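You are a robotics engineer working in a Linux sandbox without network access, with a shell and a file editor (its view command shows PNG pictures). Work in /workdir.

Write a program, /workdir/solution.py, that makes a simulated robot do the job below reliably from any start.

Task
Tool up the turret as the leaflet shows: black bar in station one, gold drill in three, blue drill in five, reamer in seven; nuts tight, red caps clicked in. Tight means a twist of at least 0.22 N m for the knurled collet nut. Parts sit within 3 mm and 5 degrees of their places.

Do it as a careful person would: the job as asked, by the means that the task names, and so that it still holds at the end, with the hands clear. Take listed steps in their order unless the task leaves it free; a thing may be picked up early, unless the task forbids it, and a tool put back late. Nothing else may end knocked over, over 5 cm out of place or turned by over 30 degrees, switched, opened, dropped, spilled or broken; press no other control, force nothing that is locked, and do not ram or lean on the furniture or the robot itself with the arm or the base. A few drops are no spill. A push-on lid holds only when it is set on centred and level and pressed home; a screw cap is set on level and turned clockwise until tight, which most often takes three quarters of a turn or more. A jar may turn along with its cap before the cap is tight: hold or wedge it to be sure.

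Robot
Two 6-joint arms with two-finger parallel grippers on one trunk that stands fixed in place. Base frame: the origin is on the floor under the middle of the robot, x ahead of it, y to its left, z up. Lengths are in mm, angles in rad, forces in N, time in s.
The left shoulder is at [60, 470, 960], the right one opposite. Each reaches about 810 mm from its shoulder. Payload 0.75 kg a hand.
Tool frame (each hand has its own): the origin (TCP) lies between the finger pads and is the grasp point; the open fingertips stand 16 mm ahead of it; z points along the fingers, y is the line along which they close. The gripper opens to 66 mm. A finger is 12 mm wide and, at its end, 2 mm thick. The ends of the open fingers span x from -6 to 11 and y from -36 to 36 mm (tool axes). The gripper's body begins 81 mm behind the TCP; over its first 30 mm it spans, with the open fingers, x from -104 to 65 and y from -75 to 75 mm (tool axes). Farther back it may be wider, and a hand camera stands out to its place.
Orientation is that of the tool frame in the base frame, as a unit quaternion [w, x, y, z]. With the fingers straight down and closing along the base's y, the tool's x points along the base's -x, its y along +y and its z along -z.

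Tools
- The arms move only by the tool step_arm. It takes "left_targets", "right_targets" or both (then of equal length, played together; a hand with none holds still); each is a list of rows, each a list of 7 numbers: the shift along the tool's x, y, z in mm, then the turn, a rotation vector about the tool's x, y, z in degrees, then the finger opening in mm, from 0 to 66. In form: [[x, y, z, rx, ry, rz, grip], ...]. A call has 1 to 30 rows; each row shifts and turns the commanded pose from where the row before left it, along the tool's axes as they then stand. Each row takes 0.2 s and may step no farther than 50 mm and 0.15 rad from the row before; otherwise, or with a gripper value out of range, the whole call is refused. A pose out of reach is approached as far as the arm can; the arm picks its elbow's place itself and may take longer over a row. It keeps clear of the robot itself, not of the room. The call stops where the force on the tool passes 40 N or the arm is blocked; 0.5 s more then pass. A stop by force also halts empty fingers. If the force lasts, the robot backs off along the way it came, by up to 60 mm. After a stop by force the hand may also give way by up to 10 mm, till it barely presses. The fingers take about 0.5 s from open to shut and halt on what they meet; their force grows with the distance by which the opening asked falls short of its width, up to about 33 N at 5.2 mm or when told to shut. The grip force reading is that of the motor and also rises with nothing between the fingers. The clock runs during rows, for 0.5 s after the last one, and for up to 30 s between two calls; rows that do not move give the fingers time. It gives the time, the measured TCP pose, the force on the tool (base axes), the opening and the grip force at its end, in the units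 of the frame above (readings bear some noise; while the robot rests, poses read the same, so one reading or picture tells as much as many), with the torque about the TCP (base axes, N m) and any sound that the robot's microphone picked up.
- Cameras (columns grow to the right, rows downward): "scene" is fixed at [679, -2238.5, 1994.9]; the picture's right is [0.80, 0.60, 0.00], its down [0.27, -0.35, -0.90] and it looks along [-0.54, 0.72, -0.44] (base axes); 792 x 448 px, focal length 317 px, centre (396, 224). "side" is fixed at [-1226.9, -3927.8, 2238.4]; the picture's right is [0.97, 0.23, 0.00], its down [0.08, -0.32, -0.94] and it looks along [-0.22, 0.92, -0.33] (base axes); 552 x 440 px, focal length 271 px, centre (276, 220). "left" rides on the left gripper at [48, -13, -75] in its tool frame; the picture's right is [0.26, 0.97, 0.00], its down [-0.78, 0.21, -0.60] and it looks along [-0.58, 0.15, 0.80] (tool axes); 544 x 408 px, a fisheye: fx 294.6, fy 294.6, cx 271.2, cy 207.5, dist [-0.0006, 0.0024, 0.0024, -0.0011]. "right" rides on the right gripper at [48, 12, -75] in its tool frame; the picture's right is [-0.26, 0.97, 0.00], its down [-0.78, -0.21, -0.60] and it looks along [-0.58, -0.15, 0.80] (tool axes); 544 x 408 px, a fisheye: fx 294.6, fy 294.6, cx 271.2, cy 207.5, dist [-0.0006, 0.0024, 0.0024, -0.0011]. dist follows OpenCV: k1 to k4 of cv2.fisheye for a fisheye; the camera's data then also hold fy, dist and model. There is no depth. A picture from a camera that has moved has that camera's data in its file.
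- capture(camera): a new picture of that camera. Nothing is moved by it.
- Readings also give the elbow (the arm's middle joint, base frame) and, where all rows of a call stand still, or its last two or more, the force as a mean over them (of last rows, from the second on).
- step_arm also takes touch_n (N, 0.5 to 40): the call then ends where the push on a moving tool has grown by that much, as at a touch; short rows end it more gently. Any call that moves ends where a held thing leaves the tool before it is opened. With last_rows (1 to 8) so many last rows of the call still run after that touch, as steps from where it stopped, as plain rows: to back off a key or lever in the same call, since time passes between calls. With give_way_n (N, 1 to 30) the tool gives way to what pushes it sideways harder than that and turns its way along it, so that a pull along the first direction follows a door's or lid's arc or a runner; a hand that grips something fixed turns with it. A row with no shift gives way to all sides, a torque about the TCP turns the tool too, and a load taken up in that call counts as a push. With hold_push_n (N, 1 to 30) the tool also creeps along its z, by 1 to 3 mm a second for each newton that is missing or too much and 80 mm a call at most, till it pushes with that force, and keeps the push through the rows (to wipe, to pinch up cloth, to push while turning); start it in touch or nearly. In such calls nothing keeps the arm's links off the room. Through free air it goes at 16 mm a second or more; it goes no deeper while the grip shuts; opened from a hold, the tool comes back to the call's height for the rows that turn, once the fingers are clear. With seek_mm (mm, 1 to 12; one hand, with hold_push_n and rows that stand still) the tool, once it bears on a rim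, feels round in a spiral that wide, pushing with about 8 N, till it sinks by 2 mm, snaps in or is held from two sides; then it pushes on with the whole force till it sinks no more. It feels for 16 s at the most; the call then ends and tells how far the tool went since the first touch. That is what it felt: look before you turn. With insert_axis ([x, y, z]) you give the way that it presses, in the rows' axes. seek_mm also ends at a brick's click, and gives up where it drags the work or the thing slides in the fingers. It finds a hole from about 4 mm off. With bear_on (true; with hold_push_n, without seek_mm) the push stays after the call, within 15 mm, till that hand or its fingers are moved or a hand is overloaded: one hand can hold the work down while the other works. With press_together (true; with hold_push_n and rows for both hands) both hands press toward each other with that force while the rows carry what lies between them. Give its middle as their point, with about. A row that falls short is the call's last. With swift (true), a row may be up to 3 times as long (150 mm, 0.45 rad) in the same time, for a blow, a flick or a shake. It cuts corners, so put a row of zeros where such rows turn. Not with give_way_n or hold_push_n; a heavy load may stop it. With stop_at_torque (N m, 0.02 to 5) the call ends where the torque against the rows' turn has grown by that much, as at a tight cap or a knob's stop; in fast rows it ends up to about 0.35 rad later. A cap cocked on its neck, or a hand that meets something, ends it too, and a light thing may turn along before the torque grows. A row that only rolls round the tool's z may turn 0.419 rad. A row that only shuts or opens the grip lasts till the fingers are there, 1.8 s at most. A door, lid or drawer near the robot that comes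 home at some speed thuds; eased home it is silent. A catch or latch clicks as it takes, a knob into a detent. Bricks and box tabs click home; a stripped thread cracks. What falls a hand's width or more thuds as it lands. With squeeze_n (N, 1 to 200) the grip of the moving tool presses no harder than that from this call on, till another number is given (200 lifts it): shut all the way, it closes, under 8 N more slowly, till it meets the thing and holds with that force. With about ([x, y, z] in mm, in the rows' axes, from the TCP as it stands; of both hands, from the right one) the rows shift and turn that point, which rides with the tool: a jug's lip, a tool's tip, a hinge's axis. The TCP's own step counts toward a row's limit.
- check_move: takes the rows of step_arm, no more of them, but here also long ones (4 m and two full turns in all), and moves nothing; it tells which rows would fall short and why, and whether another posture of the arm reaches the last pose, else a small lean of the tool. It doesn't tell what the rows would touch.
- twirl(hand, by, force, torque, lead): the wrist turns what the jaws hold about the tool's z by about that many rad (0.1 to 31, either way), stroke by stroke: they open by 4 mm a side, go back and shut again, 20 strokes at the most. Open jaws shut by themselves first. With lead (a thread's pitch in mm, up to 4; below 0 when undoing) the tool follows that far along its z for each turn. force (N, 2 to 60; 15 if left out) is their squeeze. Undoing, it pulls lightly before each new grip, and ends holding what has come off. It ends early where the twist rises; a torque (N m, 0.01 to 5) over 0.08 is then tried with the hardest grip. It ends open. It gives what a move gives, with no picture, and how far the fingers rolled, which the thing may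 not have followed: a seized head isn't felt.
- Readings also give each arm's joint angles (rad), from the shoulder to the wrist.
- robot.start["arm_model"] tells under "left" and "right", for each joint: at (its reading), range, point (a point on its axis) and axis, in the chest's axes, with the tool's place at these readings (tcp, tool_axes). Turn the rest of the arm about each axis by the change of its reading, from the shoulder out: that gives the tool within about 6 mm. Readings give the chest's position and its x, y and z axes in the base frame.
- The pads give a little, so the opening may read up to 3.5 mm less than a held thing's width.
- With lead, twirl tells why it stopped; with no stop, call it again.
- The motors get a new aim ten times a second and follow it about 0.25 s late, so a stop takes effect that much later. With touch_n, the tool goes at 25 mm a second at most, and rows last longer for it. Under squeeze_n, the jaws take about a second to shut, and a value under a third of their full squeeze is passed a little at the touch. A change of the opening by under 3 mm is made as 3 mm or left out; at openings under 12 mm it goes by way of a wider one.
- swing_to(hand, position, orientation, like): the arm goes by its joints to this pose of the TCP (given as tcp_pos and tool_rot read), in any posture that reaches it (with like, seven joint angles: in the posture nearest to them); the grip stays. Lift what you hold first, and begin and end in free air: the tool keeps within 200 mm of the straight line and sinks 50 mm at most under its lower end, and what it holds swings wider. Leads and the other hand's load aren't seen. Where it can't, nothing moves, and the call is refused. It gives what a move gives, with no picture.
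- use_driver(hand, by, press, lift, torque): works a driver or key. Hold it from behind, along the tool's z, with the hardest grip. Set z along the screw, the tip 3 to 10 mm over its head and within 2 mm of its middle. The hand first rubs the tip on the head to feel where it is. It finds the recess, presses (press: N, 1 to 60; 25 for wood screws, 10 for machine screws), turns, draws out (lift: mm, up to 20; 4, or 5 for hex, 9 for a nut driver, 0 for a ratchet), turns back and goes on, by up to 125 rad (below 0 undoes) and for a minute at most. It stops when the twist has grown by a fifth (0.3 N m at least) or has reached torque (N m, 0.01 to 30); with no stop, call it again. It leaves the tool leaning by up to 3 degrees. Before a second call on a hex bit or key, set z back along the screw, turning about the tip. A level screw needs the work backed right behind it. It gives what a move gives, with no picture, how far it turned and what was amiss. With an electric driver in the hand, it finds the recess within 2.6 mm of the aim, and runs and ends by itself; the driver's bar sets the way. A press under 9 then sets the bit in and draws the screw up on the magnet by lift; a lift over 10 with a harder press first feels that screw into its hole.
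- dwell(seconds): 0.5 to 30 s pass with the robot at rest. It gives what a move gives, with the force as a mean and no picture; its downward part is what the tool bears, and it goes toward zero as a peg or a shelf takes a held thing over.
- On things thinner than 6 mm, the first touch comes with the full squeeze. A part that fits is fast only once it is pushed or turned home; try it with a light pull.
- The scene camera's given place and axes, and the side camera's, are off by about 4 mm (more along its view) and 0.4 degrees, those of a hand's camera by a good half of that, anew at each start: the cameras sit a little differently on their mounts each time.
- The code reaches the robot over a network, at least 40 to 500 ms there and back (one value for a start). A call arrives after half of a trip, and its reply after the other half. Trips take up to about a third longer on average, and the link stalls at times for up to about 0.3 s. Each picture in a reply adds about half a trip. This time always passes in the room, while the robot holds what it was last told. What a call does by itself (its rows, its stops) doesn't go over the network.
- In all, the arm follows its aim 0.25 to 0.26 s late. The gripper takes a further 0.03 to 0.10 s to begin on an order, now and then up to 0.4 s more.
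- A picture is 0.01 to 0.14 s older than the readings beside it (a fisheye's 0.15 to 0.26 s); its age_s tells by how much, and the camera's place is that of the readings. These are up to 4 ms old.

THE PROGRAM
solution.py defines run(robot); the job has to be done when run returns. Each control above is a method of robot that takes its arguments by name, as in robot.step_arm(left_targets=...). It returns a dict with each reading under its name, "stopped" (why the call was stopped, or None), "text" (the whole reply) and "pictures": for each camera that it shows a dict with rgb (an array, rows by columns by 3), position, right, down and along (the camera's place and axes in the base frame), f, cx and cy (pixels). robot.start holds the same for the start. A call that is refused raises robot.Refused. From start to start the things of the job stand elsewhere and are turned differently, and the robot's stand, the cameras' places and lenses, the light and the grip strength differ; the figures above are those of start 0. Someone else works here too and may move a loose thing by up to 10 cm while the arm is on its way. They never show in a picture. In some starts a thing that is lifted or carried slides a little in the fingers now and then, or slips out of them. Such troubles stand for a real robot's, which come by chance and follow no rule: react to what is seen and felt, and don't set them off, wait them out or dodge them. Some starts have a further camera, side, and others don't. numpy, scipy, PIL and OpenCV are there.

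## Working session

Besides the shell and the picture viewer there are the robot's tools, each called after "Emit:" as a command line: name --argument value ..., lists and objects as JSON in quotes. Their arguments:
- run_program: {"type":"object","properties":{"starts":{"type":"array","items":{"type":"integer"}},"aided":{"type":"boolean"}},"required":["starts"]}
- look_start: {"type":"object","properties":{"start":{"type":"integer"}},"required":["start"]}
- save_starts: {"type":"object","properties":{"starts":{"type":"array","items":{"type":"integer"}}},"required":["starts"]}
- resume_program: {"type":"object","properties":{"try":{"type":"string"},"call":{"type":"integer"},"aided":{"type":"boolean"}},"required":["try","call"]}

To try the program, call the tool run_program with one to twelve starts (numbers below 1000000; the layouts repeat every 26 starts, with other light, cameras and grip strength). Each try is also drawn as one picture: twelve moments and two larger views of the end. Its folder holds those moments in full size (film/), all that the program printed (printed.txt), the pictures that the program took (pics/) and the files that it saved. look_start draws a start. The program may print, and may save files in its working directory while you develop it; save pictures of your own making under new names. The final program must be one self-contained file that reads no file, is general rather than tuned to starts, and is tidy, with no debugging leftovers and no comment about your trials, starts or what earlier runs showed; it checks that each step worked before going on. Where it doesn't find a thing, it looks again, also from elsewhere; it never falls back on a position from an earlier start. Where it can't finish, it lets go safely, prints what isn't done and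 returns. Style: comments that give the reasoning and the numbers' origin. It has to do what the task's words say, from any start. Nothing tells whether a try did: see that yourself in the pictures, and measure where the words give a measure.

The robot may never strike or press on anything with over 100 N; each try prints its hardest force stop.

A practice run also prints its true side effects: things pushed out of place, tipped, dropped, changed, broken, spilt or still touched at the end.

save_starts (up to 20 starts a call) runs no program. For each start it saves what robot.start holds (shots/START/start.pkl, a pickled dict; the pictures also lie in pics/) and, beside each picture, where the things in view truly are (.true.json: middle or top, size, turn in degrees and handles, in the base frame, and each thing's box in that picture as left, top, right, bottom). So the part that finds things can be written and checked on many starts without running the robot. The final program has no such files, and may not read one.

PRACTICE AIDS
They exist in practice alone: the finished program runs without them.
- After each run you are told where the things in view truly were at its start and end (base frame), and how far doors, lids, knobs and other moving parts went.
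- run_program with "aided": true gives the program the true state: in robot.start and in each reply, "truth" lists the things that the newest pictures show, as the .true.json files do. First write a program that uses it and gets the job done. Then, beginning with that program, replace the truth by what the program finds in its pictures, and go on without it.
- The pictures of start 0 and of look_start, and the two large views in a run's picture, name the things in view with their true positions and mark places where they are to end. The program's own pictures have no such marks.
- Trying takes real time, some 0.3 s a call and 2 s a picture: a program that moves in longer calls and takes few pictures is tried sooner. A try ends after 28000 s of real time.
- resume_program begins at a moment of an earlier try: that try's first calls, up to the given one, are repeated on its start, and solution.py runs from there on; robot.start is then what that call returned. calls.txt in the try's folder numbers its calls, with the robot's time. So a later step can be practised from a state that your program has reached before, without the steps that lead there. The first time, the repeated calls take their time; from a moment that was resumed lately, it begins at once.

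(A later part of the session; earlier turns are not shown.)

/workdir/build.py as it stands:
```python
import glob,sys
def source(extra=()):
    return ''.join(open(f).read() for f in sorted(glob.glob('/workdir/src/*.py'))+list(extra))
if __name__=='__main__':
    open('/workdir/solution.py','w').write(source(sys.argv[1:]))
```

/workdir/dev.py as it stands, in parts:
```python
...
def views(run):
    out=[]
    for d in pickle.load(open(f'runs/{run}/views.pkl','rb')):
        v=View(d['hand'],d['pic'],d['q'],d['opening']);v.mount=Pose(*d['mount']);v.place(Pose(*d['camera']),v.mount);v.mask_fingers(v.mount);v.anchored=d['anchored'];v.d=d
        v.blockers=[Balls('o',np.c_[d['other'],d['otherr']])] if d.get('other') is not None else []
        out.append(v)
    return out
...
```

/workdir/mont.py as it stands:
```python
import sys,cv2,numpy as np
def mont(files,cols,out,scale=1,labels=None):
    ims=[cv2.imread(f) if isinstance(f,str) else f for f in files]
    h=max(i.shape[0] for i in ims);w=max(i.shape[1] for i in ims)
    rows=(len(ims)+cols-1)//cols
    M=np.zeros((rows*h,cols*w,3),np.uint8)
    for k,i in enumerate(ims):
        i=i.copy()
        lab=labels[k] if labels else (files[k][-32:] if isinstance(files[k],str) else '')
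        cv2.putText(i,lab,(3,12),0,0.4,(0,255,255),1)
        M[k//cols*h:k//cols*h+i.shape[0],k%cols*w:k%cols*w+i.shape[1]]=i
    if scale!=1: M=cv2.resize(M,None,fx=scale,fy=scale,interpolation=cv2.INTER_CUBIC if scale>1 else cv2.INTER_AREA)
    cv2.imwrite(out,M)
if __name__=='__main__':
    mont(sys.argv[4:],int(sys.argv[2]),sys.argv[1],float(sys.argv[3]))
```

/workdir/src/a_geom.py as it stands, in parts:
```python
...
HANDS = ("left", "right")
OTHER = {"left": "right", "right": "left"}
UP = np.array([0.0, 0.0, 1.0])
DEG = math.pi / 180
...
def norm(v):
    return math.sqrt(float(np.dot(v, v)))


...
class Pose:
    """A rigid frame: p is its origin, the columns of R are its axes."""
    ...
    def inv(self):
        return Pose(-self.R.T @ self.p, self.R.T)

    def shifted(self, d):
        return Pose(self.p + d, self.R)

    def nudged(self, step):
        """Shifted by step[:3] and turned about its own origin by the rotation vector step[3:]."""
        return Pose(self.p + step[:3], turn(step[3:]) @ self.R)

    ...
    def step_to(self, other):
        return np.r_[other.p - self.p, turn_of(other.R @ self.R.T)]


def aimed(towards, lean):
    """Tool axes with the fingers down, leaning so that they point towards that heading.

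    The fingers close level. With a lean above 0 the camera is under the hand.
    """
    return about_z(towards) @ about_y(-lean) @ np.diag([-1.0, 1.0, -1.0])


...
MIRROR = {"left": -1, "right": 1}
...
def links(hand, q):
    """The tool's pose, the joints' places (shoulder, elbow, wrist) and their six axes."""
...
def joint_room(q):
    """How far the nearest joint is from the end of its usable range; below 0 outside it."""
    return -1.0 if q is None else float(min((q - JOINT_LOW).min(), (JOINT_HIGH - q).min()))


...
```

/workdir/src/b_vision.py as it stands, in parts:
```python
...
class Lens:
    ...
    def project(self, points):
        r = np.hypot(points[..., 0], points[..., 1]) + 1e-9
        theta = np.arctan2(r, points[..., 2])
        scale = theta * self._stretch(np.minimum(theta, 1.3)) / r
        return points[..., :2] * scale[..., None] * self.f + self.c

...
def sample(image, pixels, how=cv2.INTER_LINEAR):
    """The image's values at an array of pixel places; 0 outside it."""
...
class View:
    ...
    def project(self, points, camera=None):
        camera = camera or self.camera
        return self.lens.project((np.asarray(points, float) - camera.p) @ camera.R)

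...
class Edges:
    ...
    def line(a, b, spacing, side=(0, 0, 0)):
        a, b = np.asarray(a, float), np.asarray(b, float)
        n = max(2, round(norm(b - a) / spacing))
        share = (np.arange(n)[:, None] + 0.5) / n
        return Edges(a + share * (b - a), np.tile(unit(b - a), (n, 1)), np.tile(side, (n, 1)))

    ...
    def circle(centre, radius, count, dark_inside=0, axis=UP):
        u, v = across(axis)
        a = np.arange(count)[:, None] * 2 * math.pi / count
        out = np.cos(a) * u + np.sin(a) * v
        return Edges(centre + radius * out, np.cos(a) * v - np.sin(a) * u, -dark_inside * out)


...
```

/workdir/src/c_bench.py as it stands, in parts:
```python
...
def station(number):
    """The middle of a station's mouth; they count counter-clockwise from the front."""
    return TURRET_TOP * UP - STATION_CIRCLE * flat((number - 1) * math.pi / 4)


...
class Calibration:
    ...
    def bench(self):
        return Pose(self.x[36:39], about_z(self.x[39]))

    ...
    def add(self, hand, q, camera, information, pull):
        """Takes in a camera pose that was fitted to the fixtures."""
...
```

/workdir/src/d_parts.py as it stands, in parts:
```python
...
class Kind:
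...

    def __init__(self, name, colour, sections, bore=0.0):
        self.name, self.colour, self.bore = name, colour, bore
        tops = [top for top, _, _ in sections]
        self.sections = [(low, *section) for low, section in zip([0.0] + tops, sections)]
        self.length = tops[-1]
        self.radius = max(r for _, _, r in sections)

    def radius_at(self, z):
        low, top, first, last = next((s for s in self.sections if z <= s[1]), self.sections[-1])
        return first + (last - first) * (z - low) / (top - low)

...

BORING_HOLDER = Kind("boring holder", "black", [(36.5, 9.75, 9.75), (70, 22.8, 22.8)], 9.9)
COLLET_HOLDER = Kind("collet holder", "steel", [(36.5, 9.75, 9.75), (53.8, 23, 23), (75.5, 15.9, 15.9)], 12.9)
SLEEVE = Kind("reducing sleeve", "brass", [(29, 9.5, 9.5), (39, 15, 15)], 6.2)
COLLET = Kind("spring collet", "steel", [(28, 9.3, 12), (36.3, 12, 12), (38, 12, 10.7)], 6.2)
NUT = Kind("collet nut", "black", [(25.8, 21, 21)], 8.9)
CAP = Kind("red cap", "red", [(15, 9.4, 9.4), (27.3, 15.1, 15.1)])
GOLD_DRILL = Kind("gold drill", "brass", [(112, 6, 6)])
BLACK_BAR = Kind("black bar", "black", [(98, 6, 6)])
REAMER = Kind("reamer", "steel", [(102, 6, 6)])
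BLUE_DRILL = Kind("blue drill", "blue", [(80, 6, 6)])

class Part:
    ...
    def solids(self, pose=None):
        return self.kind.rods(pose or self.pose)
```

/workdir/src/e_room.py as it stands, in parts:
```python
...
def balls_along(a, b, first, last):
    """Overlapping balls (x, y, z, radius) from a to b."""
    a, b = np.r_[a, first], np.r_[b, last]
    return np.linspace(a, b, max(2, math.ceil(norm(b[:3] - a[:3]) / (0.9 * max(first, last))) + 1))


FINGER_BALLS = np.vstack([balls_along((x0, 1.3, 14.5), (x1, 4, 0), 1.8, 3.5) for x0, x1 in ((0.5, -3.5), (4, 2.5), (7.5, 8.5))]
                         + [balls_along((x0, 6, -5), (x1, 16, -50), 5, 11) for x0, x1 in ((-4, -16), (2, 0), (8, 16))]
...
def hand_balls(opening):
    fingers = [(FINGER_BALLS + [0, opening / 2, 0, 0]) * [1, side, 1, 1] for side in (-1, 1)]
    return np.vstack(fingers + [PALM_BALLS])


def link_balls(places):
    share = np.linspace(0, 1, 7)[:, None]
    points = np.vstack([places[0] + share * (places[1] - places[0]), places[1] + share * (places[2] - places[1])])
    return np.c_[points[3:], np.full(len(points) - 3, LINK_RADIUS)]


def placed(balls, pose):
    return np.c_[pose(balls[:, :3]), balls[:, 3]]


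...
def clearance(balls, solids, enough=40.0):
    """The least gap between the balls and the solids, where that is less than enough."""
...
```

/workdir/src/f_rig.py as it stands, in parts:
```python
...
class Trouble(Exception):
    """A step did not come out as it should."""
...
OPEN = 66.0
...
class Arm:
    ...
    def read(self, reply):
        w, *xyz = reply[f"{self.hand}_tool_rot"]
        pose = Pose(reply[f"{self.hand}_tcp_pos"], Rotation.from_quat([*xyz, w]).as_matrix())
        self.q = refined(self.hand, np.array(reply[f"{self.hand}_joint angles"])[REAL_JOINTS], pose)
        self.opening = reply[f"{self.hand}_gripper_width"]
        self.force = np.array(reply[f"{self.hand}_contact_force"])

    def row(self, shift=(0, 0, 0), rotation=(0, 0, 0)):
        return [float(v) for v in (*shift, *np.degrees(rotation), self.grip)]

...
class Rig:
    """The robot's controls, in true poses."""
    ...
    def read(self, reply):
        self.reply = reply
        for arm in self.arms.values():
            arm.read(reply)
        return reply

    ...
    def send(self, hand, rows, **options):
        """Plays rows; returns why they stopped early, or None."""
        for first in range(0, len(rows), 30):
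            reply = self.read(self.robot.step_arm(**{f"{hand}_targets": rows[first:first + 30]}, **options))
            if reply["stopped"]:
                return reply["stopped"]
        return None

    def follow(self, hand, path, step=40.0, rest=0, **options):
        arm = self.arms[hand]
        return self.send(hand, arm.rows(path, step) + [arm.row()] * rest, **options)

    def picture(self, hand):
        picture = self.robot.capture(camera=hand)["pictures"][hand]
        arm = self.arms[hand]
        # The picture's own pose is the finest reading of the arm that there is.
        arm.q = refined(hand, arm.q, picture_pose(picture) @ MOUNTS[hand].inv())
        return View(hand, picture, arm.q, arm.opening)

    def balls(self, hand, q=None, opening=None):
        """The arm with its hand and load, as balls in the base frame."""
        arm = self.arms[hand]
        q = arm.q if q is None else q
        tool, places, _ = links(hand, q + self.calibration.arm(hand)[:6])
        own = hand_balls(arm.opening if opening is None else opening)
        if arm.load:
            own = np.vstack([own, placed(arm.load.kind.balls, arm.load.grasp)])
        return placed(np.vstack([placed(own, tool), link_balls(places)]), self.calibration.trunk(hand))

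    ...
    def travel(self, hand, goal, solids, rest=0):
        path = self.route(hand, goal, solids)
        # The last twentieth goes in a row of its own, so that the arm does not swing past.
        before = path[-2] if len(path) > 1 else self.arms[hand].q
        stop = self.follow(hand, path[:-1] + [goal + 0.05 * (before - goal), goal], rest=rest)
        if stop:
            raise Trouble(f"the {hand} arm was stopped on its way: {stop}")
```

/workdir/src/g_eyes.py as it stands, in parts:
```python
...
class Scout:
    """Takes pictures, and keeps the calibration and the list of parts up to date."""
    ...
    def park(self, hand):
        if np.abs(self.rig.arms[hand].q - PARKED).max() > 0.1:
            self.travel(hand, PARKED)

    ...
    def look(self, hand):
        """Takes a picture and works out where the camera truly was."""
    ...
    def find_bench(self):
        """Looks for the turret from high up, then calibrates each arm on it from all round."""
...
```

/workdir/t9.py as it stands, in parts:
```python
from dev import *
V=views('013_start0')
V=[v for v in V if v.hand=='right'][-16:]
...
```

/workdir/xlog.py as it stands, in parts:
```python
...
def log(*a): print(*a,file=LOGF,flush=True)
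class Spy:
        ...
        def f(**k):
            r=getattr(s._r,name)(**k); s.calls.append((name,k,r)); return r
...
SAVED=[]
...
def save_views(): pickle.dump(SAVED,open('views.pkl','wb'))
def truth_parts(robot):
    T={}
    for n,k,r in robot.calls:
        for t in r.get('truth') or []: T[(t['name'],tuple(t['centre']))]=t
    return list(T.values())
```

View /workdir/v/a.png

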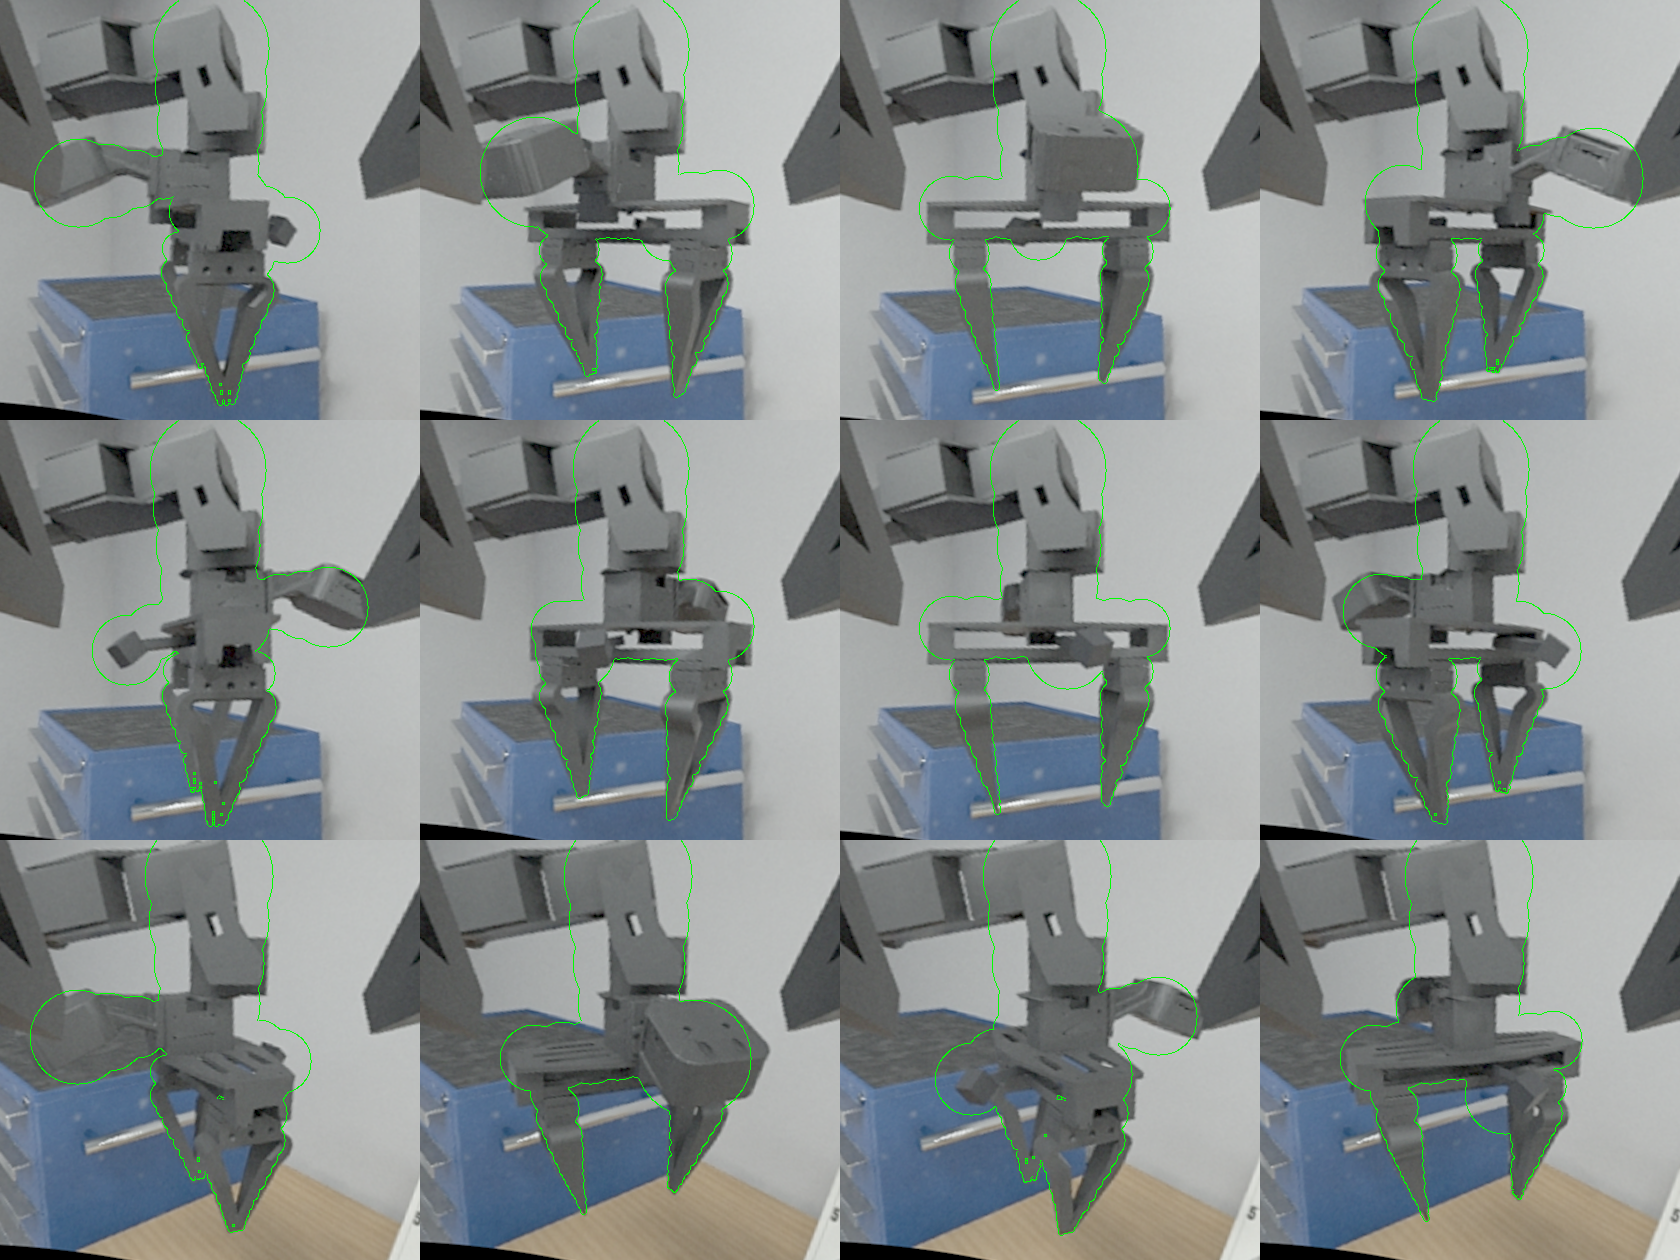

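```bash
cd /workdir && cat > t10.py <<'E'
from dev import *
V=views('013_start0');V=[v for v in V if v.hand=='right'][-16:]
xs=np.arange(-120,90,2.);ys=np.arange(-90,90,2.);zs=np.arange(-170,24,2.)
G=np.stack(np.meshgrid(xs,ys,zs,indexing='ij'),-1);miss=np.zeros(G.shape[:3],int)
for v in V:
    T=Pose(*v.d['tools']['left']);f=v.rgb.astype(np.float32);mx=f.max(2);sat=(mx-f.min(2))/(mx+1)
    wall=np.percentile(mx,80);bg=((mx>.72*wall)|((sat>.35)&(mx>30))).astype(np.uint8)
    miss+=sample(bg,v.project(T(G)),cv2.INTER_NEAREST)
O=miss<=1
def show(m,a,b,B):
    im=cv2.cvtColor(cv2.resize((m.T*200).astype(np.uint8),None,fx=8,fy=8,interpolation=0),cv2.COLOR_GRAY2BGR)
    for t in range(-160,100,20):
        if a[0]<=t<=a[-1]: u=int((t-a[0]+1)*4);cv2.line(im,(u,0),(u,2000),(90,60,0));cv2.putText(im,str(t),(u,25),0,.4,(0,255,0))
        if b[0]<=t<=b[-1]: u=int((t-b[0]+1)*4);cv2.line(im,(0,u),(2000,u),(90,60,0));cv2.putText(im,str(t),(0,u),0,.4,(0,255,0))
    m=np.zeros(im.shape[:2],np.uint8)
    for p,q,r in B: cv2.circle(m,(int((p-a[0]+1)*4),int((q-b[0]+1)*4)),int(r*4),255,-1)
    im[cv2.Canny(m,50,100)>0]=(0,0,255)
    return im
B=hand_balls(66)
mont([show(O.any(1),xs,zs,B[:,[0,2,3]]),show(O.any(0),ys,zs,B[:,[1,2,3]]),show(O[:,:,(zs>-96)&(zs<-64)].any(2),xs,ys,B[(B[:,2]>-100)&(B[:,2]<-60)][:,[0,1,3]]),show(O[:,:,(zs<-104)&(zs>-135)].any(2),xs,ys,B[(B[:,2]<-100)&(B[:,2]>-135)][:,[0,1,3]])],2,'v/a.png',.75)
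E
python3 t10.py
```

```text
(no output)
```

View /workdir/v/a.png

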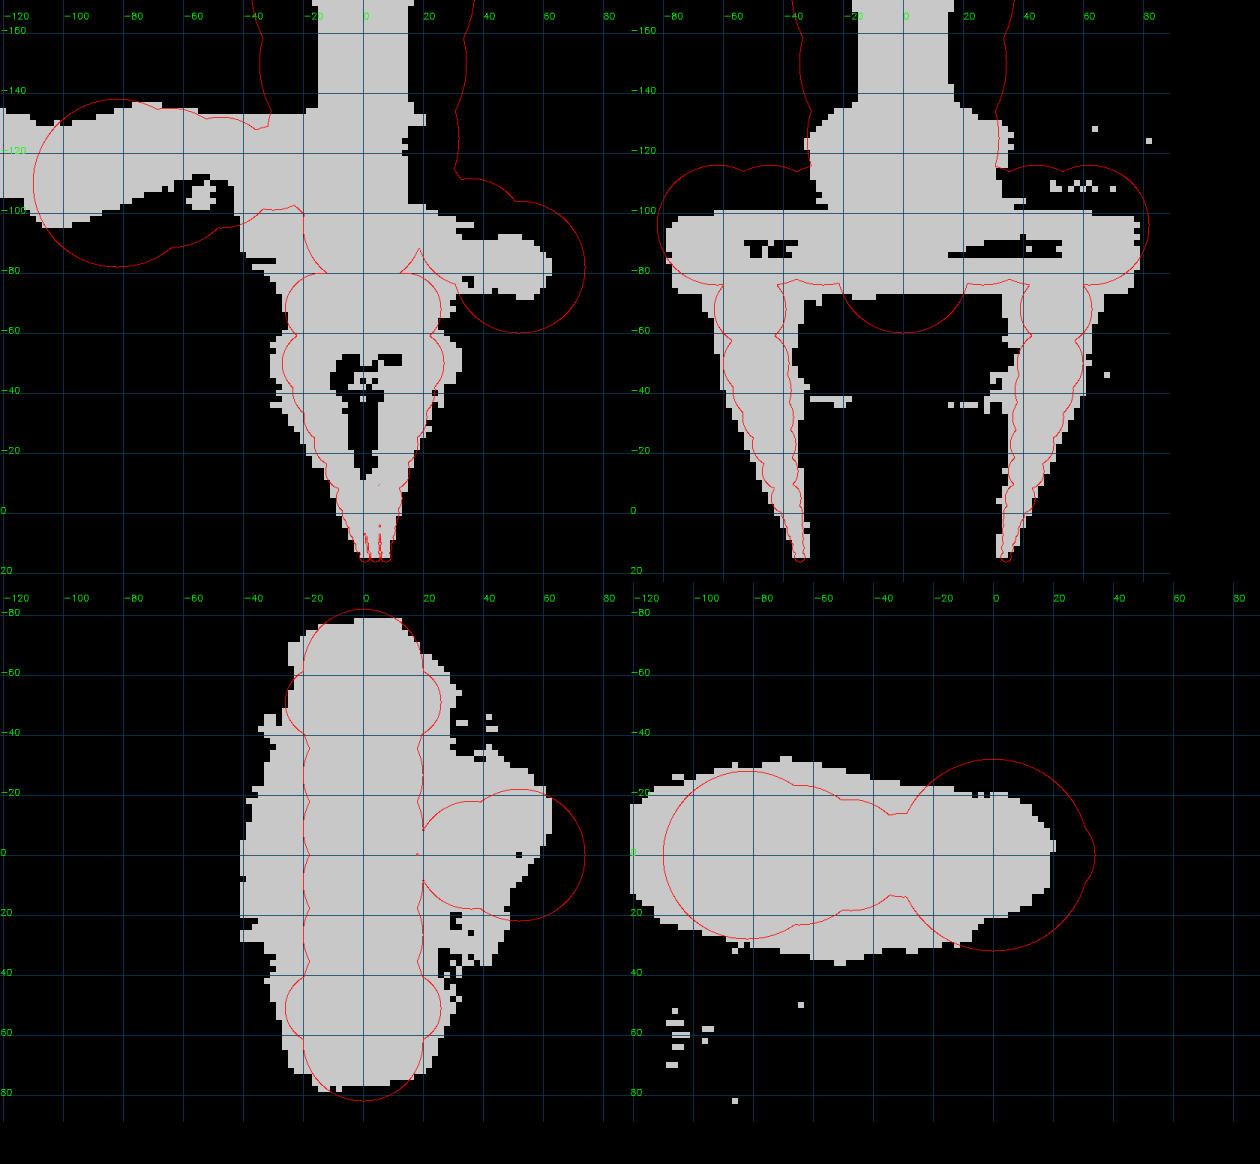

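```bash
cd /workdir && python3 - <<'E'
f='/workdir/src/e_room.py';s=open(f).read()
a=s.index('FINGER_BALLS =');b=s.index('def link_balls')
s=s[:a]+'''# The hand, as one hand's camera shows the other: fingers, rail, camera, bracket and wrist. The
# balls behind the fingers are 4 mm too large, as the arm's place is less sure than the tool's.
FINGER_BALLS = np.vstack(
    [balls_along((tip, 1.3, 14.6), (pad, 4.5, 0), 1.8, 3.8) for tip, pad in ((0.6, -3.5), (3.8, 2.5), (7.1, 8.5))]
    + [balls_along((pad, 6.3, -6), (root, 16, -50), 5.3, 11) for pad, root in ((-4.5, -17), (2, 0), (8, 18))]
    + [balls_along((-14, 18, -68), (14, 18, -68), 13, 13)])
PALM_BALLS = np.vstack(
    [balls_along((x, -66, -86), (x, 66, -86), 14, 14) for x in (-10, 10)]
    + [balls_along((30, 11, -85), (51, 13, -82), 12, 14), balls_along((-28, 0, -94), (-28, 0, -120), 16, 20)]
    + [balls_along((-60, y, -122), (-92, y, -112), 18, 19) for y in (-12, 12)]
    + [balls_along((0, 0, -118), (0, 0, -200), 25, 36)]) + [0, 0, 0, 4]
LINK_RADIUS = 42.0


def hand_balls(hand, opening):
    fingers = [(FINGER_BALLS + [0, opening / 2, 0, 0]) * [1, side, 1, 1] for side in (-1, 1)]
    return np.vstack(fingers + [PALM_BALLS * [1, MIRROR[hand], 1, 1]])


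'''+s[b:]
open(f,'w').write(s)
f='/workdir/src/f_rig.py';s=open(f).read()
s=s.replace("own = hand_balls(arm.opening","own = hand_balls(hand, arm.opening")
s=s.replace('''    def picture(self, hand):''','''    def line(self, hand, start, end, spacing=12.0):
        """The postures along a straight move of the tool, without the first."""
        step = start.step_to(end)
        count = math.ceil(max(norm(step[:3]) / spacing, norm(step[3:]) / 0.1, 1e-6))
        path = [self.calibration.joints(hand, start.nudged(step * k / count)) for k in range(1, count + 1)]
        if any(joint_room(q) < -0.07 for q in path):
            raise Trouble(f"the {hand} arm cannot follow a straight line there")
        return path

    def glide(self, hand, goal, spacing=12.0, rest=0, **options):
        return self.follow(hand, self.line(hand, self.tool(hand), goal, spacing), rest=rest, **options)

    def settle(self, hand, goal, point, within=(0.8, 1.5), tries=7):
        """Brings a point of the tool to its place in the goal pose, within so much (level, in height).

        The joints stick and slip, so each try ends a little differently; returns the last miss.
        """
        for attempt in range(tries + 1):
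            miss = self.tool(hand)(point) - goal(point)
            if attempt == tries or (norm(miss[:2]) < within[0] + 0.1 * attempt and abs(miss[2]) < within[1] + 0.2 * attempt):
                return miss
            stop = self.glide(hand, goal, rest=1)
            if stop:
                raise Trouble(f"the {hand} hand met something: {stop}")

    def set_grip(self, hand, opening, **options):
        arm = self.arms[hand]
        arm.grip = float(np.clip(opening, 0, OPEN))
        self.send(hand, [arm.row()], **options)

    def picture(self, hand):''')
open(f,'w').write(s)
f='/workdir/src/d_parts.py';s=open(f).read()
s=s.replace("def __init__(self, name, colour, sections, bore=0.0):\n        self.name, self.colour, self.bore = name, colour, bore","def __init__(self, name, colour, sections, bore, grips):\n        self.name, self.colour, self.bore, self.grips = name, colour, bore, grips")
s=s.replace("22.8)], 9.9)","22.8)], 9.9, [54])").replace("15.9)], 12.9)","15.9)], 12.9, [65, 48])").replace("15)], 6.2)","15)], 6.2, [38.5])").replace("10.7)], 6.2)","10.7)], 6.2, [36])").replace("21)], 8.9)","21)], 8.9, [15])").replace("15.1)])","15.1)], 0, [25.5])")
s=s.replace("(112, 6, 6)])","(112, 6, 6)], 0, [72])").replace("(98, 6, 6)])","(98, 6, 6)], 0, [68])").replace("(102, 6, 6)])","(102, 6, 6)], 0, [72])").replace("(80, 6, 6)])","(80, 6, 6)], 0, [60])")
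open(f,'w').write(s)
E
cat > src/i_plan.py <<'E'


# ---------------------------------------------------------------------------- choosing a grasp
PAD = np.array([3.5, 0.0, 10.0])  # the point of the tool that is put on a part's axis
BACK_OFF = 42.0  # from this far back along the fingers the hand has the part in view and is clear


class Hold:
    """A way to hold a part: the hand, its lean against the part's axis and the height gripped."""

    def __init__(self, hand, lean, height):
        self.hand, self.lean, self.height = hand, lean, height

    def tool(self, pose, spin):
        """The tool's pose on a part, coming at it from the side that spin gives."""
        R = aimed(spin, self.lean)
        return pose @ Pose(UP * self.height - R @ PAD, R)


class Site:
    """A place where a part rests or is to rest, and how far it has to be lifted to come free."""

    def __init__(self, pose, lift, solids):
        self.pose, self.lift, self.solids = pose, lift, solids
        self.options = {}


def backed_off(tool, distance=BACK_OFF):
    return tool.shifted(-distance * tool.R[:, 2])


def jaw_room(kind, height):
    return min(OPEN, 2 * kind.radius_at(height) + 16)


def strain(q):
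    """What speaks against a posture: a straight elbow or wrist, and joints near their ends."""
    return (max(0.0, 0.9 - q[2]) * 8 + max(0.0, 0.6 - q[4]) * 10 + 0.8 * abs(q[3])
            + max(0.0, 0.25 - joint_room(q)) * 10)


def best_spin(rig, kind, hold, site):
    """The best side from which to come at a site with this hold: (cost, spin), or None."""
    key = (hold.hand, round(hold.lean, 3), hold.height)
    if key in site.options:
        return site.options[key]
    hand, joints = hold.hand, rig.calibration.joints
    reachable = []
    for spin in np.arange(0, 360, 10) * DEG:
        tool = hold.tool(site.pose, spin)
        if tool.R[2, 2] > 0.05:
            continue
        poses, postures = [tool, tool.shifted(UP * site.lift), backed_off(tool)], []
        for pose in poses:
            q = joints(hand, pose)
            if joint_room(q) <= 0 or (postures and np.abs(q - postures[0]).max() > 0.9):
                break
            postures.append(q)
        else:
            reachable.append((max(strain(q) for q in postures), spin, poses, postures))
    best, own = None, hand_balls(hand, jaw_room(kind, hold.height))
    for cost, spin, (tool, lifted, back), postures in sorted(reachable, key=lambda option: option[0]):
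        if best and cost >= best[0]:
            break
        if clearance(placed(own, tool), site.solids, 1.0) < 0.5:
            continue
        # The fingertips end just over what the part stands on; the room to the sides is what counts.
        swept = [tool.shifted(6 * UP), backed_off(tool, BACK_OFF / 2), back, tool.shifted(UP * site.lift / 2), lifted]
        gap = clearance(np.vstack([placed(own, pose) for pose in swept] + [link_balls(links(hand, postures[0])[1])]),
                        site.solids, 7.0)
        cost += 2.5 * (7.0 - gap)
        if gap > 1.5 and (best is None or cost < best[0]):
            best = cost, spin
    site.options[key] = best
    return best


def best_carry(rig, kind, source, target, leans=None):
    """The best single grasp that takes a part from one site to the other.

    Returns (cost, hold, spin at the source, spin at the target), or None.
    """
    best = None
    # At about 30 degrees the camera sees both the part's foot and the hole under it.
    awkward = lambda lean: abs(lean - 30 * DEG) * 3 + (4 if lean < 10 * DEG else 0)
    for lean in sorted(np.arange(-150, 151, 10) * DEG if leans is None else leans, key=awkward):
        for rank, height in enumerate(kind.grips):
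            for hand in HANDS:
                cost, hold = awkward(lean) + 2 * rank, Hold(hand, lean, height)
                if best and cost >= best[0]:
                    continue
                there = best_spin(rig, kind, hold, target)
                here = there and best_spin(rig, kind, hold, source)
                if here and (best is None or cost + here[0] + there[0] < best[0]):
                    best = cost + here[0] + there[0], hold, here[1], there[1]
    return best
E
cat >> xlog.py <<'E'
KN={'boring holder':BORING_HOLDER,'collet holder':COLLET_HOLDER,'reducing sleeve':SLEEVE,'spring collet':COLLET,'knurled collet nut':NUT,'blanking cap':CAP,'twist drill':GOLD_DRILL,'boring bar':BLACK_BAR,'reamer':REAMER,'short spot drill':BLUE_DRILL}
def truth_origin(T):
    d=[t for t in T if t['name']=='twist drill'][0]['centre']
    return np.array([round((d[0]-60)/5)*5,round((d[1]+192.5)/10)*10,740.])
def parts_from_truth(robot,sc):
    T=truth_parts(robot);O=truth_origin(T);robot.O=O
    sc.parts=[Part(KN[t['name']],sc.bench@Pose(np.r_[t['centre'][:2],t['foot_top_z'][0]]-O)) for t in T if t['name'] in KN]
def truth_near(robot,sc,kind,p):
    T=robot.calls[-1][2].get('truth') or [];p=sc.bench.inv()(p)+robot.O
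    c=[t for t in T if KN.get(t['name']) is kind]
    if not c: return None
    t=min(c,key=lambda t:norm(t['centre']-p));return np.array(t['centre'])-p,t['tilt'],t['yaw'],np.array(t['foot_top_z'])-740
def extra(r):
    return {k:v for k,v in r.items() if not k.startswith(('left_','right_','chest')) and k not in('text','truth','pictures','time') and 'allow a turn' not in k and v is not None}
E
cat > ex6.py <<'E'
def run(robot):
    robot=Spy(robot);rig=Rig(robot);sc=Scout(rig);cal=rig.calibration
    def rep(tag,h,goal=None):
        r=rig.reply;a=rig.arms[h]
        log('  %-8s'%tag,'t%.0f'%r['time'],'' if goal is None else rig.tool(h)(PAD)-goal(PAD),'F',a.force,'M',r[h+'_moment'],'w',a.opening,r[h+'_grip_force'],extra(r))
    def move(kind,near,target,depth,push,mode):
        part=min((p for p in sc.parts if p.kind is kind and p.pose),key=lambda p:norm(p.pose.p[:2]-near))
        sol=sc.solids([part]);src=Site(part.pose,45 if kind.radius<7 else 25,sol);dst=Site(target,depth+14,sol)
        c,hold,s0,s1=best_carry(rig,kind,src,dst,np.arange(0,81,10)*DEG);h=hold.hand;arm=rig.arms[h]
        log(kind.name,h,'lean',round(hold.lean/DEG),'spins',round(s0/DEG),round(s1/DEG),'cost %.1f'%c)
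        sc.park(OTHER[h])
        G=hold.tool(part.pose,s0);arm.grip=jaw_room(kind,hold.height)
        sc.travel(h,cal.joints(h,backed_off(G)),rest=2);v=sc.look(h);log('  view',v.index,v.anchored)
        rig.glide(h,backed_off(G,8),rest=1);rep('near',h,backed_off(G,8))
        rig.settle(h,G,PAD);rep('at',h,G)
        rig.set_grip(h,0);rep('shut',h,G)
        T=rig.tool(h);part.grasp=T.inv()@part.pose;part.grasp.p[1]-=part.grasp(UP*hold.height)[1];part.pose=None;arm.load=part
        rig.glide(h,T.shifted(UP*src.lift),rest=2);rep('lifted',h,T.shifted(UP*src.lift))
        P=hold.tool(target,s1);inhand=P@part.grasp;P=P.shifted(target.p-inhand.p)
        H=P.shifted(UP*(depth+12));sc.travel(h,cal.joints(h,H),rest=2)
        v=sc.look(h);SAVED[-1]['held']=(kind.name,part.grasp.p,part.grasp.R);log('  view',v.index,v.anchored,truth_near(robot,sc,kind,(v.tool@part.grasp)(UP*kind.length/2)))
        N=P.shifted(UP*(depth+4));m=rig.settle(h,N,part.grasp.p);rep('over',h,N)
        ax=[float(a) for a in -rig.tool(h).R[2]]
        if mode=='seek':
            rig.send(h,[arm.row()]*5,hold_push_n=push,seek_mm=4,insert_axis=ax);rep('seek',h,P)
        else:
            rig.glide(h,P.shifted(-UP*3),5,rest=1,touch_n=push);rep('line',h,P)
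        v=sc.look(h);log('  view',v.index,v.anchored,truth_near(robot,sc,kind,target(UP*kind.length/2)))
        rig.set_grip(h,jaw_room(kind,hold.height));rep('open',h,P)
        arm.load=None;part.pose=target
        rig.glide(h,backed_off(rig.tool(h)),rest=2)
        v=sc.look(h);log('  view',v.index,v.anchored,truth_near(robot,sc,kind,target(UP*kind.length/2)))
    try:
        sc.find_bench();parts_from_truth(robot,sc)
        def st(n,z): return sc.bench@Pose(station(n)+UP*z)
        move(CAP,(336,-212),st(2,-15),15,20,'seek');sc.filled.add(2)
        move(CAP,(572,-239),st(4,-15),15,25,'line');sc.filled.add(4)
        move(COLLET_HOLDER,(322,278),st(7,-36.5),36.5,10,'seek');sc.filled.add(7)
        move(COLLET,(279,-319),st(7,10),29,8,'seek')
        move(REAMER,(505,-382),st(7,12),36,8,'seek')
        move(BORING_HOLDER,(310,165),st(1,-36.5),36.5,12,'line');sc.filled.add(1)
        move(SLEEVE,(286,-203),st(1,4.5),29,8,'seek')
        move(BLACK_BAR,(505,-327),st(1,10),33,8,'seek')
    finally:
        save_views()
E
python3 build.py xlog.py ex6.py
```

```text
(no output)
```

Emit:
run_program --starts '[0]' --aided true

```text
start 0: the program ran to its end; ended at 432 s after 169 calls; force stops 0; side effects: none; picture: runs/014_start0/film.png
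truly, at the start (base frame, mm): boring holder middle [600.0, 212.0, 775.0], turned -49.0 degrees; reducing sleeve middle [688.0, -347.0, 759.0], turned 176.0 degrees; boring holder middle [310.0, 165.0, 775.0], turned 46.0 degrees; reducing sleeve middle [286.0, -203.0, 759.0], turned -85.0 degrees; collet holder middle [322.0, 278.0, 778.0], turned 54.0 degrees; spring collet middle [284.0, -406.0, 759.0], turned -131.0 degrees; collet holder middle [572.0, 109.0, 785.0], turned 149.0 degrees; spring collet middle [279.0, -319.0, 759.0], turned -157.0 degrees; twist drill middle [505.0, -272.0, 801.0], turned -90.0 degrees; boring bar middle [505.0, -327.0, 794.0], turned -90.0 degrees; reamer middle [505.0, -382.0, 796.0], turned -90.0 degrees; short spot drill middle [505.0, -437.0, 785.0], turned -90.0 degrees; knurled collet nut middle [279.0, -115.0, 753.0], turned 59.0 degrees; knurled collet nut middle [276.0, -12.0, 753.0], turned 45.0 degrees; blanking cap middle [590.0, -180.0, 754.0], turned -126.0 degrees; blanking cap middle [572.0, -239.0, 754.0], turned 8.0 degrees
truly, at the end (base frame, mm): boring holder middle [600.0, 212.0, 775.0], turned -49.0 degrees; reducing sleeve middle [688.0, -347.0, 759.0], turned 176.0 degrees; boring holder middle [362.0, -80.0, 801.0], turned 171.0 degrees; reducing sleeve middle [362.0, -80.0, 827.0], turned -83.0 degrees; collet holder middle [445.0, 3.0, 804.0], turned 160.0 degrees; spring collet middle [284.0, -406.0, 759.0], turned -131.0 degrees; collet holder middle [572.0, 109.0, 785.0], turned 149.0 degrees; spring collet middle [444.0, 3.0, 835.0], turned 100.0 degrees; twist drill middle [505.0, -272.0, 801.0], turned -90.0 degrees; boring bar middle [295.0, -60.0, 760.0], turned -14.0 degrees; reamer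 middle [445.0, 3.0, 867.0], turned 152.0 degrees; short spot drill middle [505.0, -437.0, 785.0], turned -90.0 degrees; knurled collet nut middle [279.0, -116.0, 753.0], turned 59.0 degrees; knurled collet nut middle [276.0, -12.0, 753.0], turned 45.0 degrees; blanking cap middle [590.0, -180.0, 754.0], turned -126.0 degrees; blanking cap middle [553.0, -493.0, 754.0], turned -125.0 degrees
```

```bash
cd /workdir && cat runs/014_start0/log.txt
```

```text
red cap right lean 30 spins 130 270 cost 0.8
  view 9 True
  near     t64 [ 1.85  0.74 -0.66] F [2.1 0.4 3.8] M [-0.08, 0.19, -0.02] w 46.1 0.1 {}
  at       t66 [ 0.39 -0.22 -0.53] F [ 4.  -0.4  2.4] M [-0.07, 0.14, 0.02] w 46.1 0.1 {}
  shut     t67 [-0.38  0.1  -0.52] F [1.8 0.1 1.9] M [0.01, 0.06, -0.13] w 28.3 32.8 {}
  lifted   t69 [-1.3  -0.44 -2.65] F [ 3.1 -0.6 -5.7] M [0.08, -0.01, 0.03] w 28.3 33.0 {}
  view 10 True (array([204.4 , -40.58, -76.13]), 0, -126.0, array([ 0., 28.]))
  over     t82 [ 0.24 -0.46 -0.8 ] F [ -8.2 -10.8   2.3] M [-0.13, 0.07, 0.11] w 28.3 32.9 {}
  seek     t87 [1.65 0.26 0.96] F [6.2 8.6 1.5] M [0.09, 0.09, 0.02] w 28.3 33.1 {'stopped': 'stopped in row 5 (right hand): it sank and bears again, or is held from two sides; the commanded pose is now the measured one', 'the right tool went since the first touch': [-0.3, -0.5, -1.1], 'heard': 'snap', 'stopped in row 5 (right hand)': 'it sank and bears again, or is held from two sides; the commanded pose is now the measured one'}
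  view 11 True (array([204.09, -41.33, -46.91]), 0, -126.0, array([ 0., 28.]))
  open     t89 [1.99 0.25 0.9 ] F [-2.3 -2.3  0. ] M [0.05, 0.1, 0.02] w 46.3 0.1 {}
  view 12 True (array([204.12, -41.27, -46.98]), 0, -126.0, array([ 0., 28.]))
red cap right lean 20 spins 10 40 cost 0.7
  view 13 False
  near     t100 [-0.29  0.11 -0.38] F [-11.3  -4.3   3.7] M [-0.07, 0.13, 0.05] w 46.3 0.1 {}
  at       t108 [0.94 0.96 0.69] F [ 1.4  0.1 -2.4] M [-0.07, 0.15, 0.07] w 46.3 0.1 {}
  shut     t109 [1.46 0.54 1.09] F [-0.4 -0.5 -0.2] M [-0.05, 0.16, 0.06] w 28.6 33.2 {}
  lifted   t111 [-2.36 -1.01 -6.22] F [ 0.7  1.  -6.1] M [0.05, -0.09, -0.08] w 28.6 32.6 {}
  view 14 True (array([0.58, 0.78, 0.53]), 1, 38.0, array([ 83., 111.]))
  over     t117 [ 0.21  0.06 -0.8 ] F [-2.2  0.4  3.3] M [-0.06, 0.07, -0.08] w 28.6 32.8 {}
  line     t119 [ 5.62  3.85 13.52] F [-3.5 -2.1 15.2] M [-0.16, 0.31, -0.06] w 28.3 32.9 {}
  view 15 False (array([ 2.23,  1.7 , 10.39]), 17, 35.0, array([52., 89.]))
  open     t122 [4.05 2.13 4.64] F [-3.4 -2.8 -0.5] M [0.08, -0.11, -0.01] w 46.3 0.1 {}
  view 16 True (array([ 0.3 , -0.24,  2.43]), 0, 34.0, array([49., 77.]))
collet holder left lean 30 spins 200 300 cost 0.4
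  view 17 True
  near     t138 [ 1.09 -0.65  1.06] F [ 0.6 -0.6  2.7] M [0.13, 0.11, 0.06] w 48.0 0.1 {}
  at       t140 [0.04 0.08 0.27] F [ 0.8 -0.6  3.8] M [0.15, 0.08, 0.02] w 48.0 0.1 {}
  shut     t142 [-0.52 -0.26 -0.5 ] F [0.2 0.7 2.9] M [0.04, -0.15, 0.19] w 31.2 32.9 {}
  lifted   t144 [-2.64  1.48 -6.27] F [-0.4  0.5 -9.5] M [-0.13, -0.16, -0.07] w 31.2 33.1 {}
  view 18 True (array([-0.45, -0.27, -0.11]), 1, 155.0, array([ 71., 148.]))
  over     t153 [ 0.64 -0.47 -0.55] F [ 6.4 -7.  -4.3] M [0.26, 0.0, -0.15] w 31.2 33.3 {}
  seek     t163 [ 1.14 -1.37  1.23] F [ 1.9 -3.6  2.7] M [0.18, 0.03, -0.01] w 30.7 32.3 {'stopped': 'stopped in row 5 (left hand): it sank and bears again, or is held from two sides; the commanded pose is now the measured one', 'the left tool went since the first touch': [-1.2, 0.9, -17.3], 'stopped in row 5 (left hand)': 'it sank and bears again, or is held from two sides; the commanded pose is now the measured one'}
  view 19 True (array([ 0.1 , -0.1 ,  0.81]), 0, 160.0, array([ 26., 102.]))
  open     t165 [ 0.11 -0.75  0.65] F [-5.5  5.3 -1. ] M [-0.08, -0.15, -0.03] w 47.8 0.1 {}
  view 20 True (array([ 0.16, -0.16,  0.79]), 0, 160.0, array([ 26., 102.]))
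spring collet right lean 30 spins 160 50 cost 0.3
  view 21 True
  near     t182 [-0.13  0.81  0.26] F [1.8 0.2 3.3] M [-0.12, 0.1, -0.04] w 40.3 0.1 {}
  at       t183 [ 0.48 -0.12 -0.55] F [ 1.9 -0.9  4.3] M [-0.1, 0.11, 0.0] w 40.3 0.1 {}
  shut     t184 [ 0.27 -0.02 -0.75] F [ 2.7 -1.3  5.3] M [-0.17, 0.1, 0.02] w 23.0 33.1 {}
  lifted   t186 [-1.96 -1.01 -1.98] F [-0.7 -2.3 -6.5] M [0.1, -0.15, 0.01] w 23.0 33.4 {}
  view 22 True (array([-0.72, -0.99, -0.27]), 2, 93.0, array([109., 148.]))
  over     t198 [-0.1  -0.48 -0.78] F [ 3.7  5.3 -1.1] M [0.03, -0.01, 0.1] w 23.0 33.1 {}
  seek     t218 [3.36 3.03 3.31] F [ 1.7  3.8 10. ] M [-0.23, 0.06, -0.1] w 23.0 32.9 {'the right tool went since the first touch': [0.1, 0.6, -1.0]}
  view 23 True (array([-0.03,  0.9 ,  4.08]), 1, 94.0, array([ 76., 114.]))
  open     t220 [3.62 3.82 4.29] F [3.9 5.3 0.2] M [-0.11, 0.12, 0.0] w 40.1 0.0 {}
  view 24 True (array([-0.05,  0.91,  4.09]), 0, 94.0, array([ 76., 114.]))
reamer right lean 30 spins 160 50 cost 0.2
  view 25 True
  near     t233 [-0.65 -0.37 -6.17] F [18.1  0.6 -3.4] M [0.03, 0.12, -0.08] w 28.1 0.0 {}
  at       t236 [0.18 0.06 0.83] F [-7.  -1.5 -0.5] M [-0.15, -0.05, -0.13] w 28.1 0.0 {}
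  shut     t237 [0.38 0.45 1.74] F [-12.3  -1.4  -1.1] M [-0.05, -0.14, -0.06] w 10.8 33.4 {}
  lifted   t239 [-1.38 -0.14 -3.81] F [ 0.5 -1.3 -7.3] M [0.01, -0.18, 0.08] w 10.8 33.0 {}
  view 26 True (array([-1.35, -0.94, -0.16]), 1, 160.0, array([124., 226.]))
  over     t256 [-1.6   0.28 -0.22] F [ -9.5 -11.7  -1.5] M [0.15, -0.05, 0.09] w 10.8 33.1 {}
  seek     t276 [ 5.43  4.6  -0.93] F [ 0.5  0.9 10.8] M [-0.07, 0.17, 0.08] w 10.8 33.1 {'the right tool went since the first touch': [1.9, 0.8, -2.9]}
  view 27 True (array([1.87, 1.95, 2.03]), 4, 152.0, array([ 76., 179.]))
  open     t279 [ 6.31  5.74 -0.41] F [4.7 6.6 0.7] M [-0.13, 0.07, 0.01] w 27.8 0.0 {}
  view 28 True (array([-0.12, -0.06,  2.05]), 0, 152.0, array([ 76., 178.]))
boring holder left lean 30 spins 180 300 cost 0.3
  view 29 False
  near     t297 [ 1.59 -1.26  0.55] F [ 1.2 -0.3  2.5] M [0.19, 0.08, 0.03] w 61.9 0.0 {}
  at       t299 [ 0.5  -0.15 -0.05] F [2.2 0.3 3. ] M [0.18, 0.06, 0.01] w 61.9 0.1 {}
  shut     t301 [ 0.26 -0.07 -0.13] F [ 6.  -3.2  5.2] M [0.12, -0.01, -0.09] w 44.4 32.8 {}
  lifted   t303 [ -3.72   2.59 -10.33] F [  0.7   0.  -11.6] M [-0.22, -0.16, 0.0] w 44.4 33.3 {}
  view 30 True (array([-0.71,  0.6 ,  0.31]), 1, 166.0, array([ 76., 147.]))
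  over     t319 [-1.51 -0.27 -1.72] F [  6.6 -13.9  -7.6] M [-0.15, -0.1, 0.11] w 44.4 33.1 {}
  line     t322 [ 1.93 -4.18 33.71] F [ 2.3 -5.8 -1.8] M [0.04, -0.01, 0.1] w 44.2 32.8 {'stopped': "stopped in row 8 (left hand): the force on the tool changed by as much as was asked; the commanded pose now lies on the row's line, as far along as the tool got", 'stopped in row 8 (left hand)': "the force on the tool changed by as much as was asked; the commanded pose now lies on the row's line, as far along as the tool got"}
  view 31 True (array([ 0.96, -1.94, 33.54]), 5, 165.0, array([ 57., 132.]))
  open     t324 [ 1.91 -2.48 33.12] F [ 0.2 -0.4 -1.3] M [-0.2, -0.03, 0.02] w 61.2 0.0 {}
  view 32 True (array([0.01, 0.05, 0.56]), 0, 175.0, array([26., 96.]))
reducing sleeve right lean 30 spins 280 300 cost 0.6
  view 33 True
  near     t340 [ 0.9   1.51 -0.52] F [1.4 3.3 3.2] M [-0.11, 0.16, 0.03] w 45.8 0.1 {}
  at       t345 [ 0.82 -0.07  0.31] F [-0.8 -2.7 -1.1] M [-0.09, 0.15, 0.0] w 45.8 0.0 {}
  shut     t347 [1.28 0.83 0.39] F [-0.7 -2.3  0.2] M [-0.03, 0.03, -0.12] w 29.0 33.8 {}
  lifted   t349 [-1.32 -1.19 -4.04] F [ 1.3  1.4 -6.8] M [0.12, -0.16, -0.01] w 29.0 32.5 {}
  view 34 True (array([ 0.35, -0.35, -0.32]), 0, -65.0, array([110., 149.]))
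  over     t355 [-0.03  0.39  0.02] F [1.9 1.8 2.9] M [-0.1, 0.11, 0.06] w 29.0 33.1 {}
  seek     t375 [ 1.27  0.64 -1.29] F [ 0.5  8.8 10.9] M [-0.23, 0.35, -0.2] w 27.4 32.9 {'the right tool went since the first touch': [-0.1, 0.0, -2.4]}
  view 35 True (array([-0.01,  1.08,  1.91]), 0, -83.0, array([ 68., 107.]))
  open     t378 [ 2.03  1.35 -0.92] F [2.8 4.2 0.3] M [-0.13, -0.01, 0.05] w 46.3 0.0 {}
  view 36 True (array([-1.  ,  0.11,  0.9 ]), 0, -83.0, array([ 68., 107.]))
black bar right lean 30 spins 150 300 cost 0.6
  view 37 True
  near     t394 [-0.89  0.3  -5.87] F [17.7  1.8 -3.1] M [0.0, 0.15, -0.1] w 28.3 0.0 {}
  at       t395 [-0.03  0.18 -0.46] F [13.3  1.1 -3.5] M [0.08, 0.04, -0.07] w 28.3 0.0 {}
  shut     t397 [-0.09 -0.05 -0.37] F [14.   2.1 -0.1] M [0.07, 0.13, -0.04] w 10.8 32.7 {}
  lifted   t399 [-1.29 -0.4  -2.86] F [-0.4 -0.5 -5.6] M [0.04, -0.21, 0.07] w 10.8 32.7 {}
  view 38 True (array([-0.4 ,  1.16,  0.04]), 1, 60.0, array([121., 220.]))
  over     t416 [ 0.36  0.32 -0.94] F [ 5.8 11.3 -1.4] M [-0.03, 0.07, -0.18] w 10.8 32.7 {}
  seek     t426 [-3.97 10.9  33.03] F [-2.4 -3.8 12.2] M [-0.33, 0.05, -0.18] w 10.8 32.9 {'the right tool went since the first touch': [-5.4, 9.7, -1.9]}
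  view 39 True (array([-4.06,  9.99, 35.05]), 9, 61.0, array([106., 206.]))
  open     t429 [-4.11 11.16 33.23] F [-2.5 -3.8  0. ] M [0.1, -0.02, 0.07] w 27.8 0.0 {}
  view 40 True (array([ -67.07,   20.  , -100.94]), 107, -14.0, array([-1., 42.]))
```

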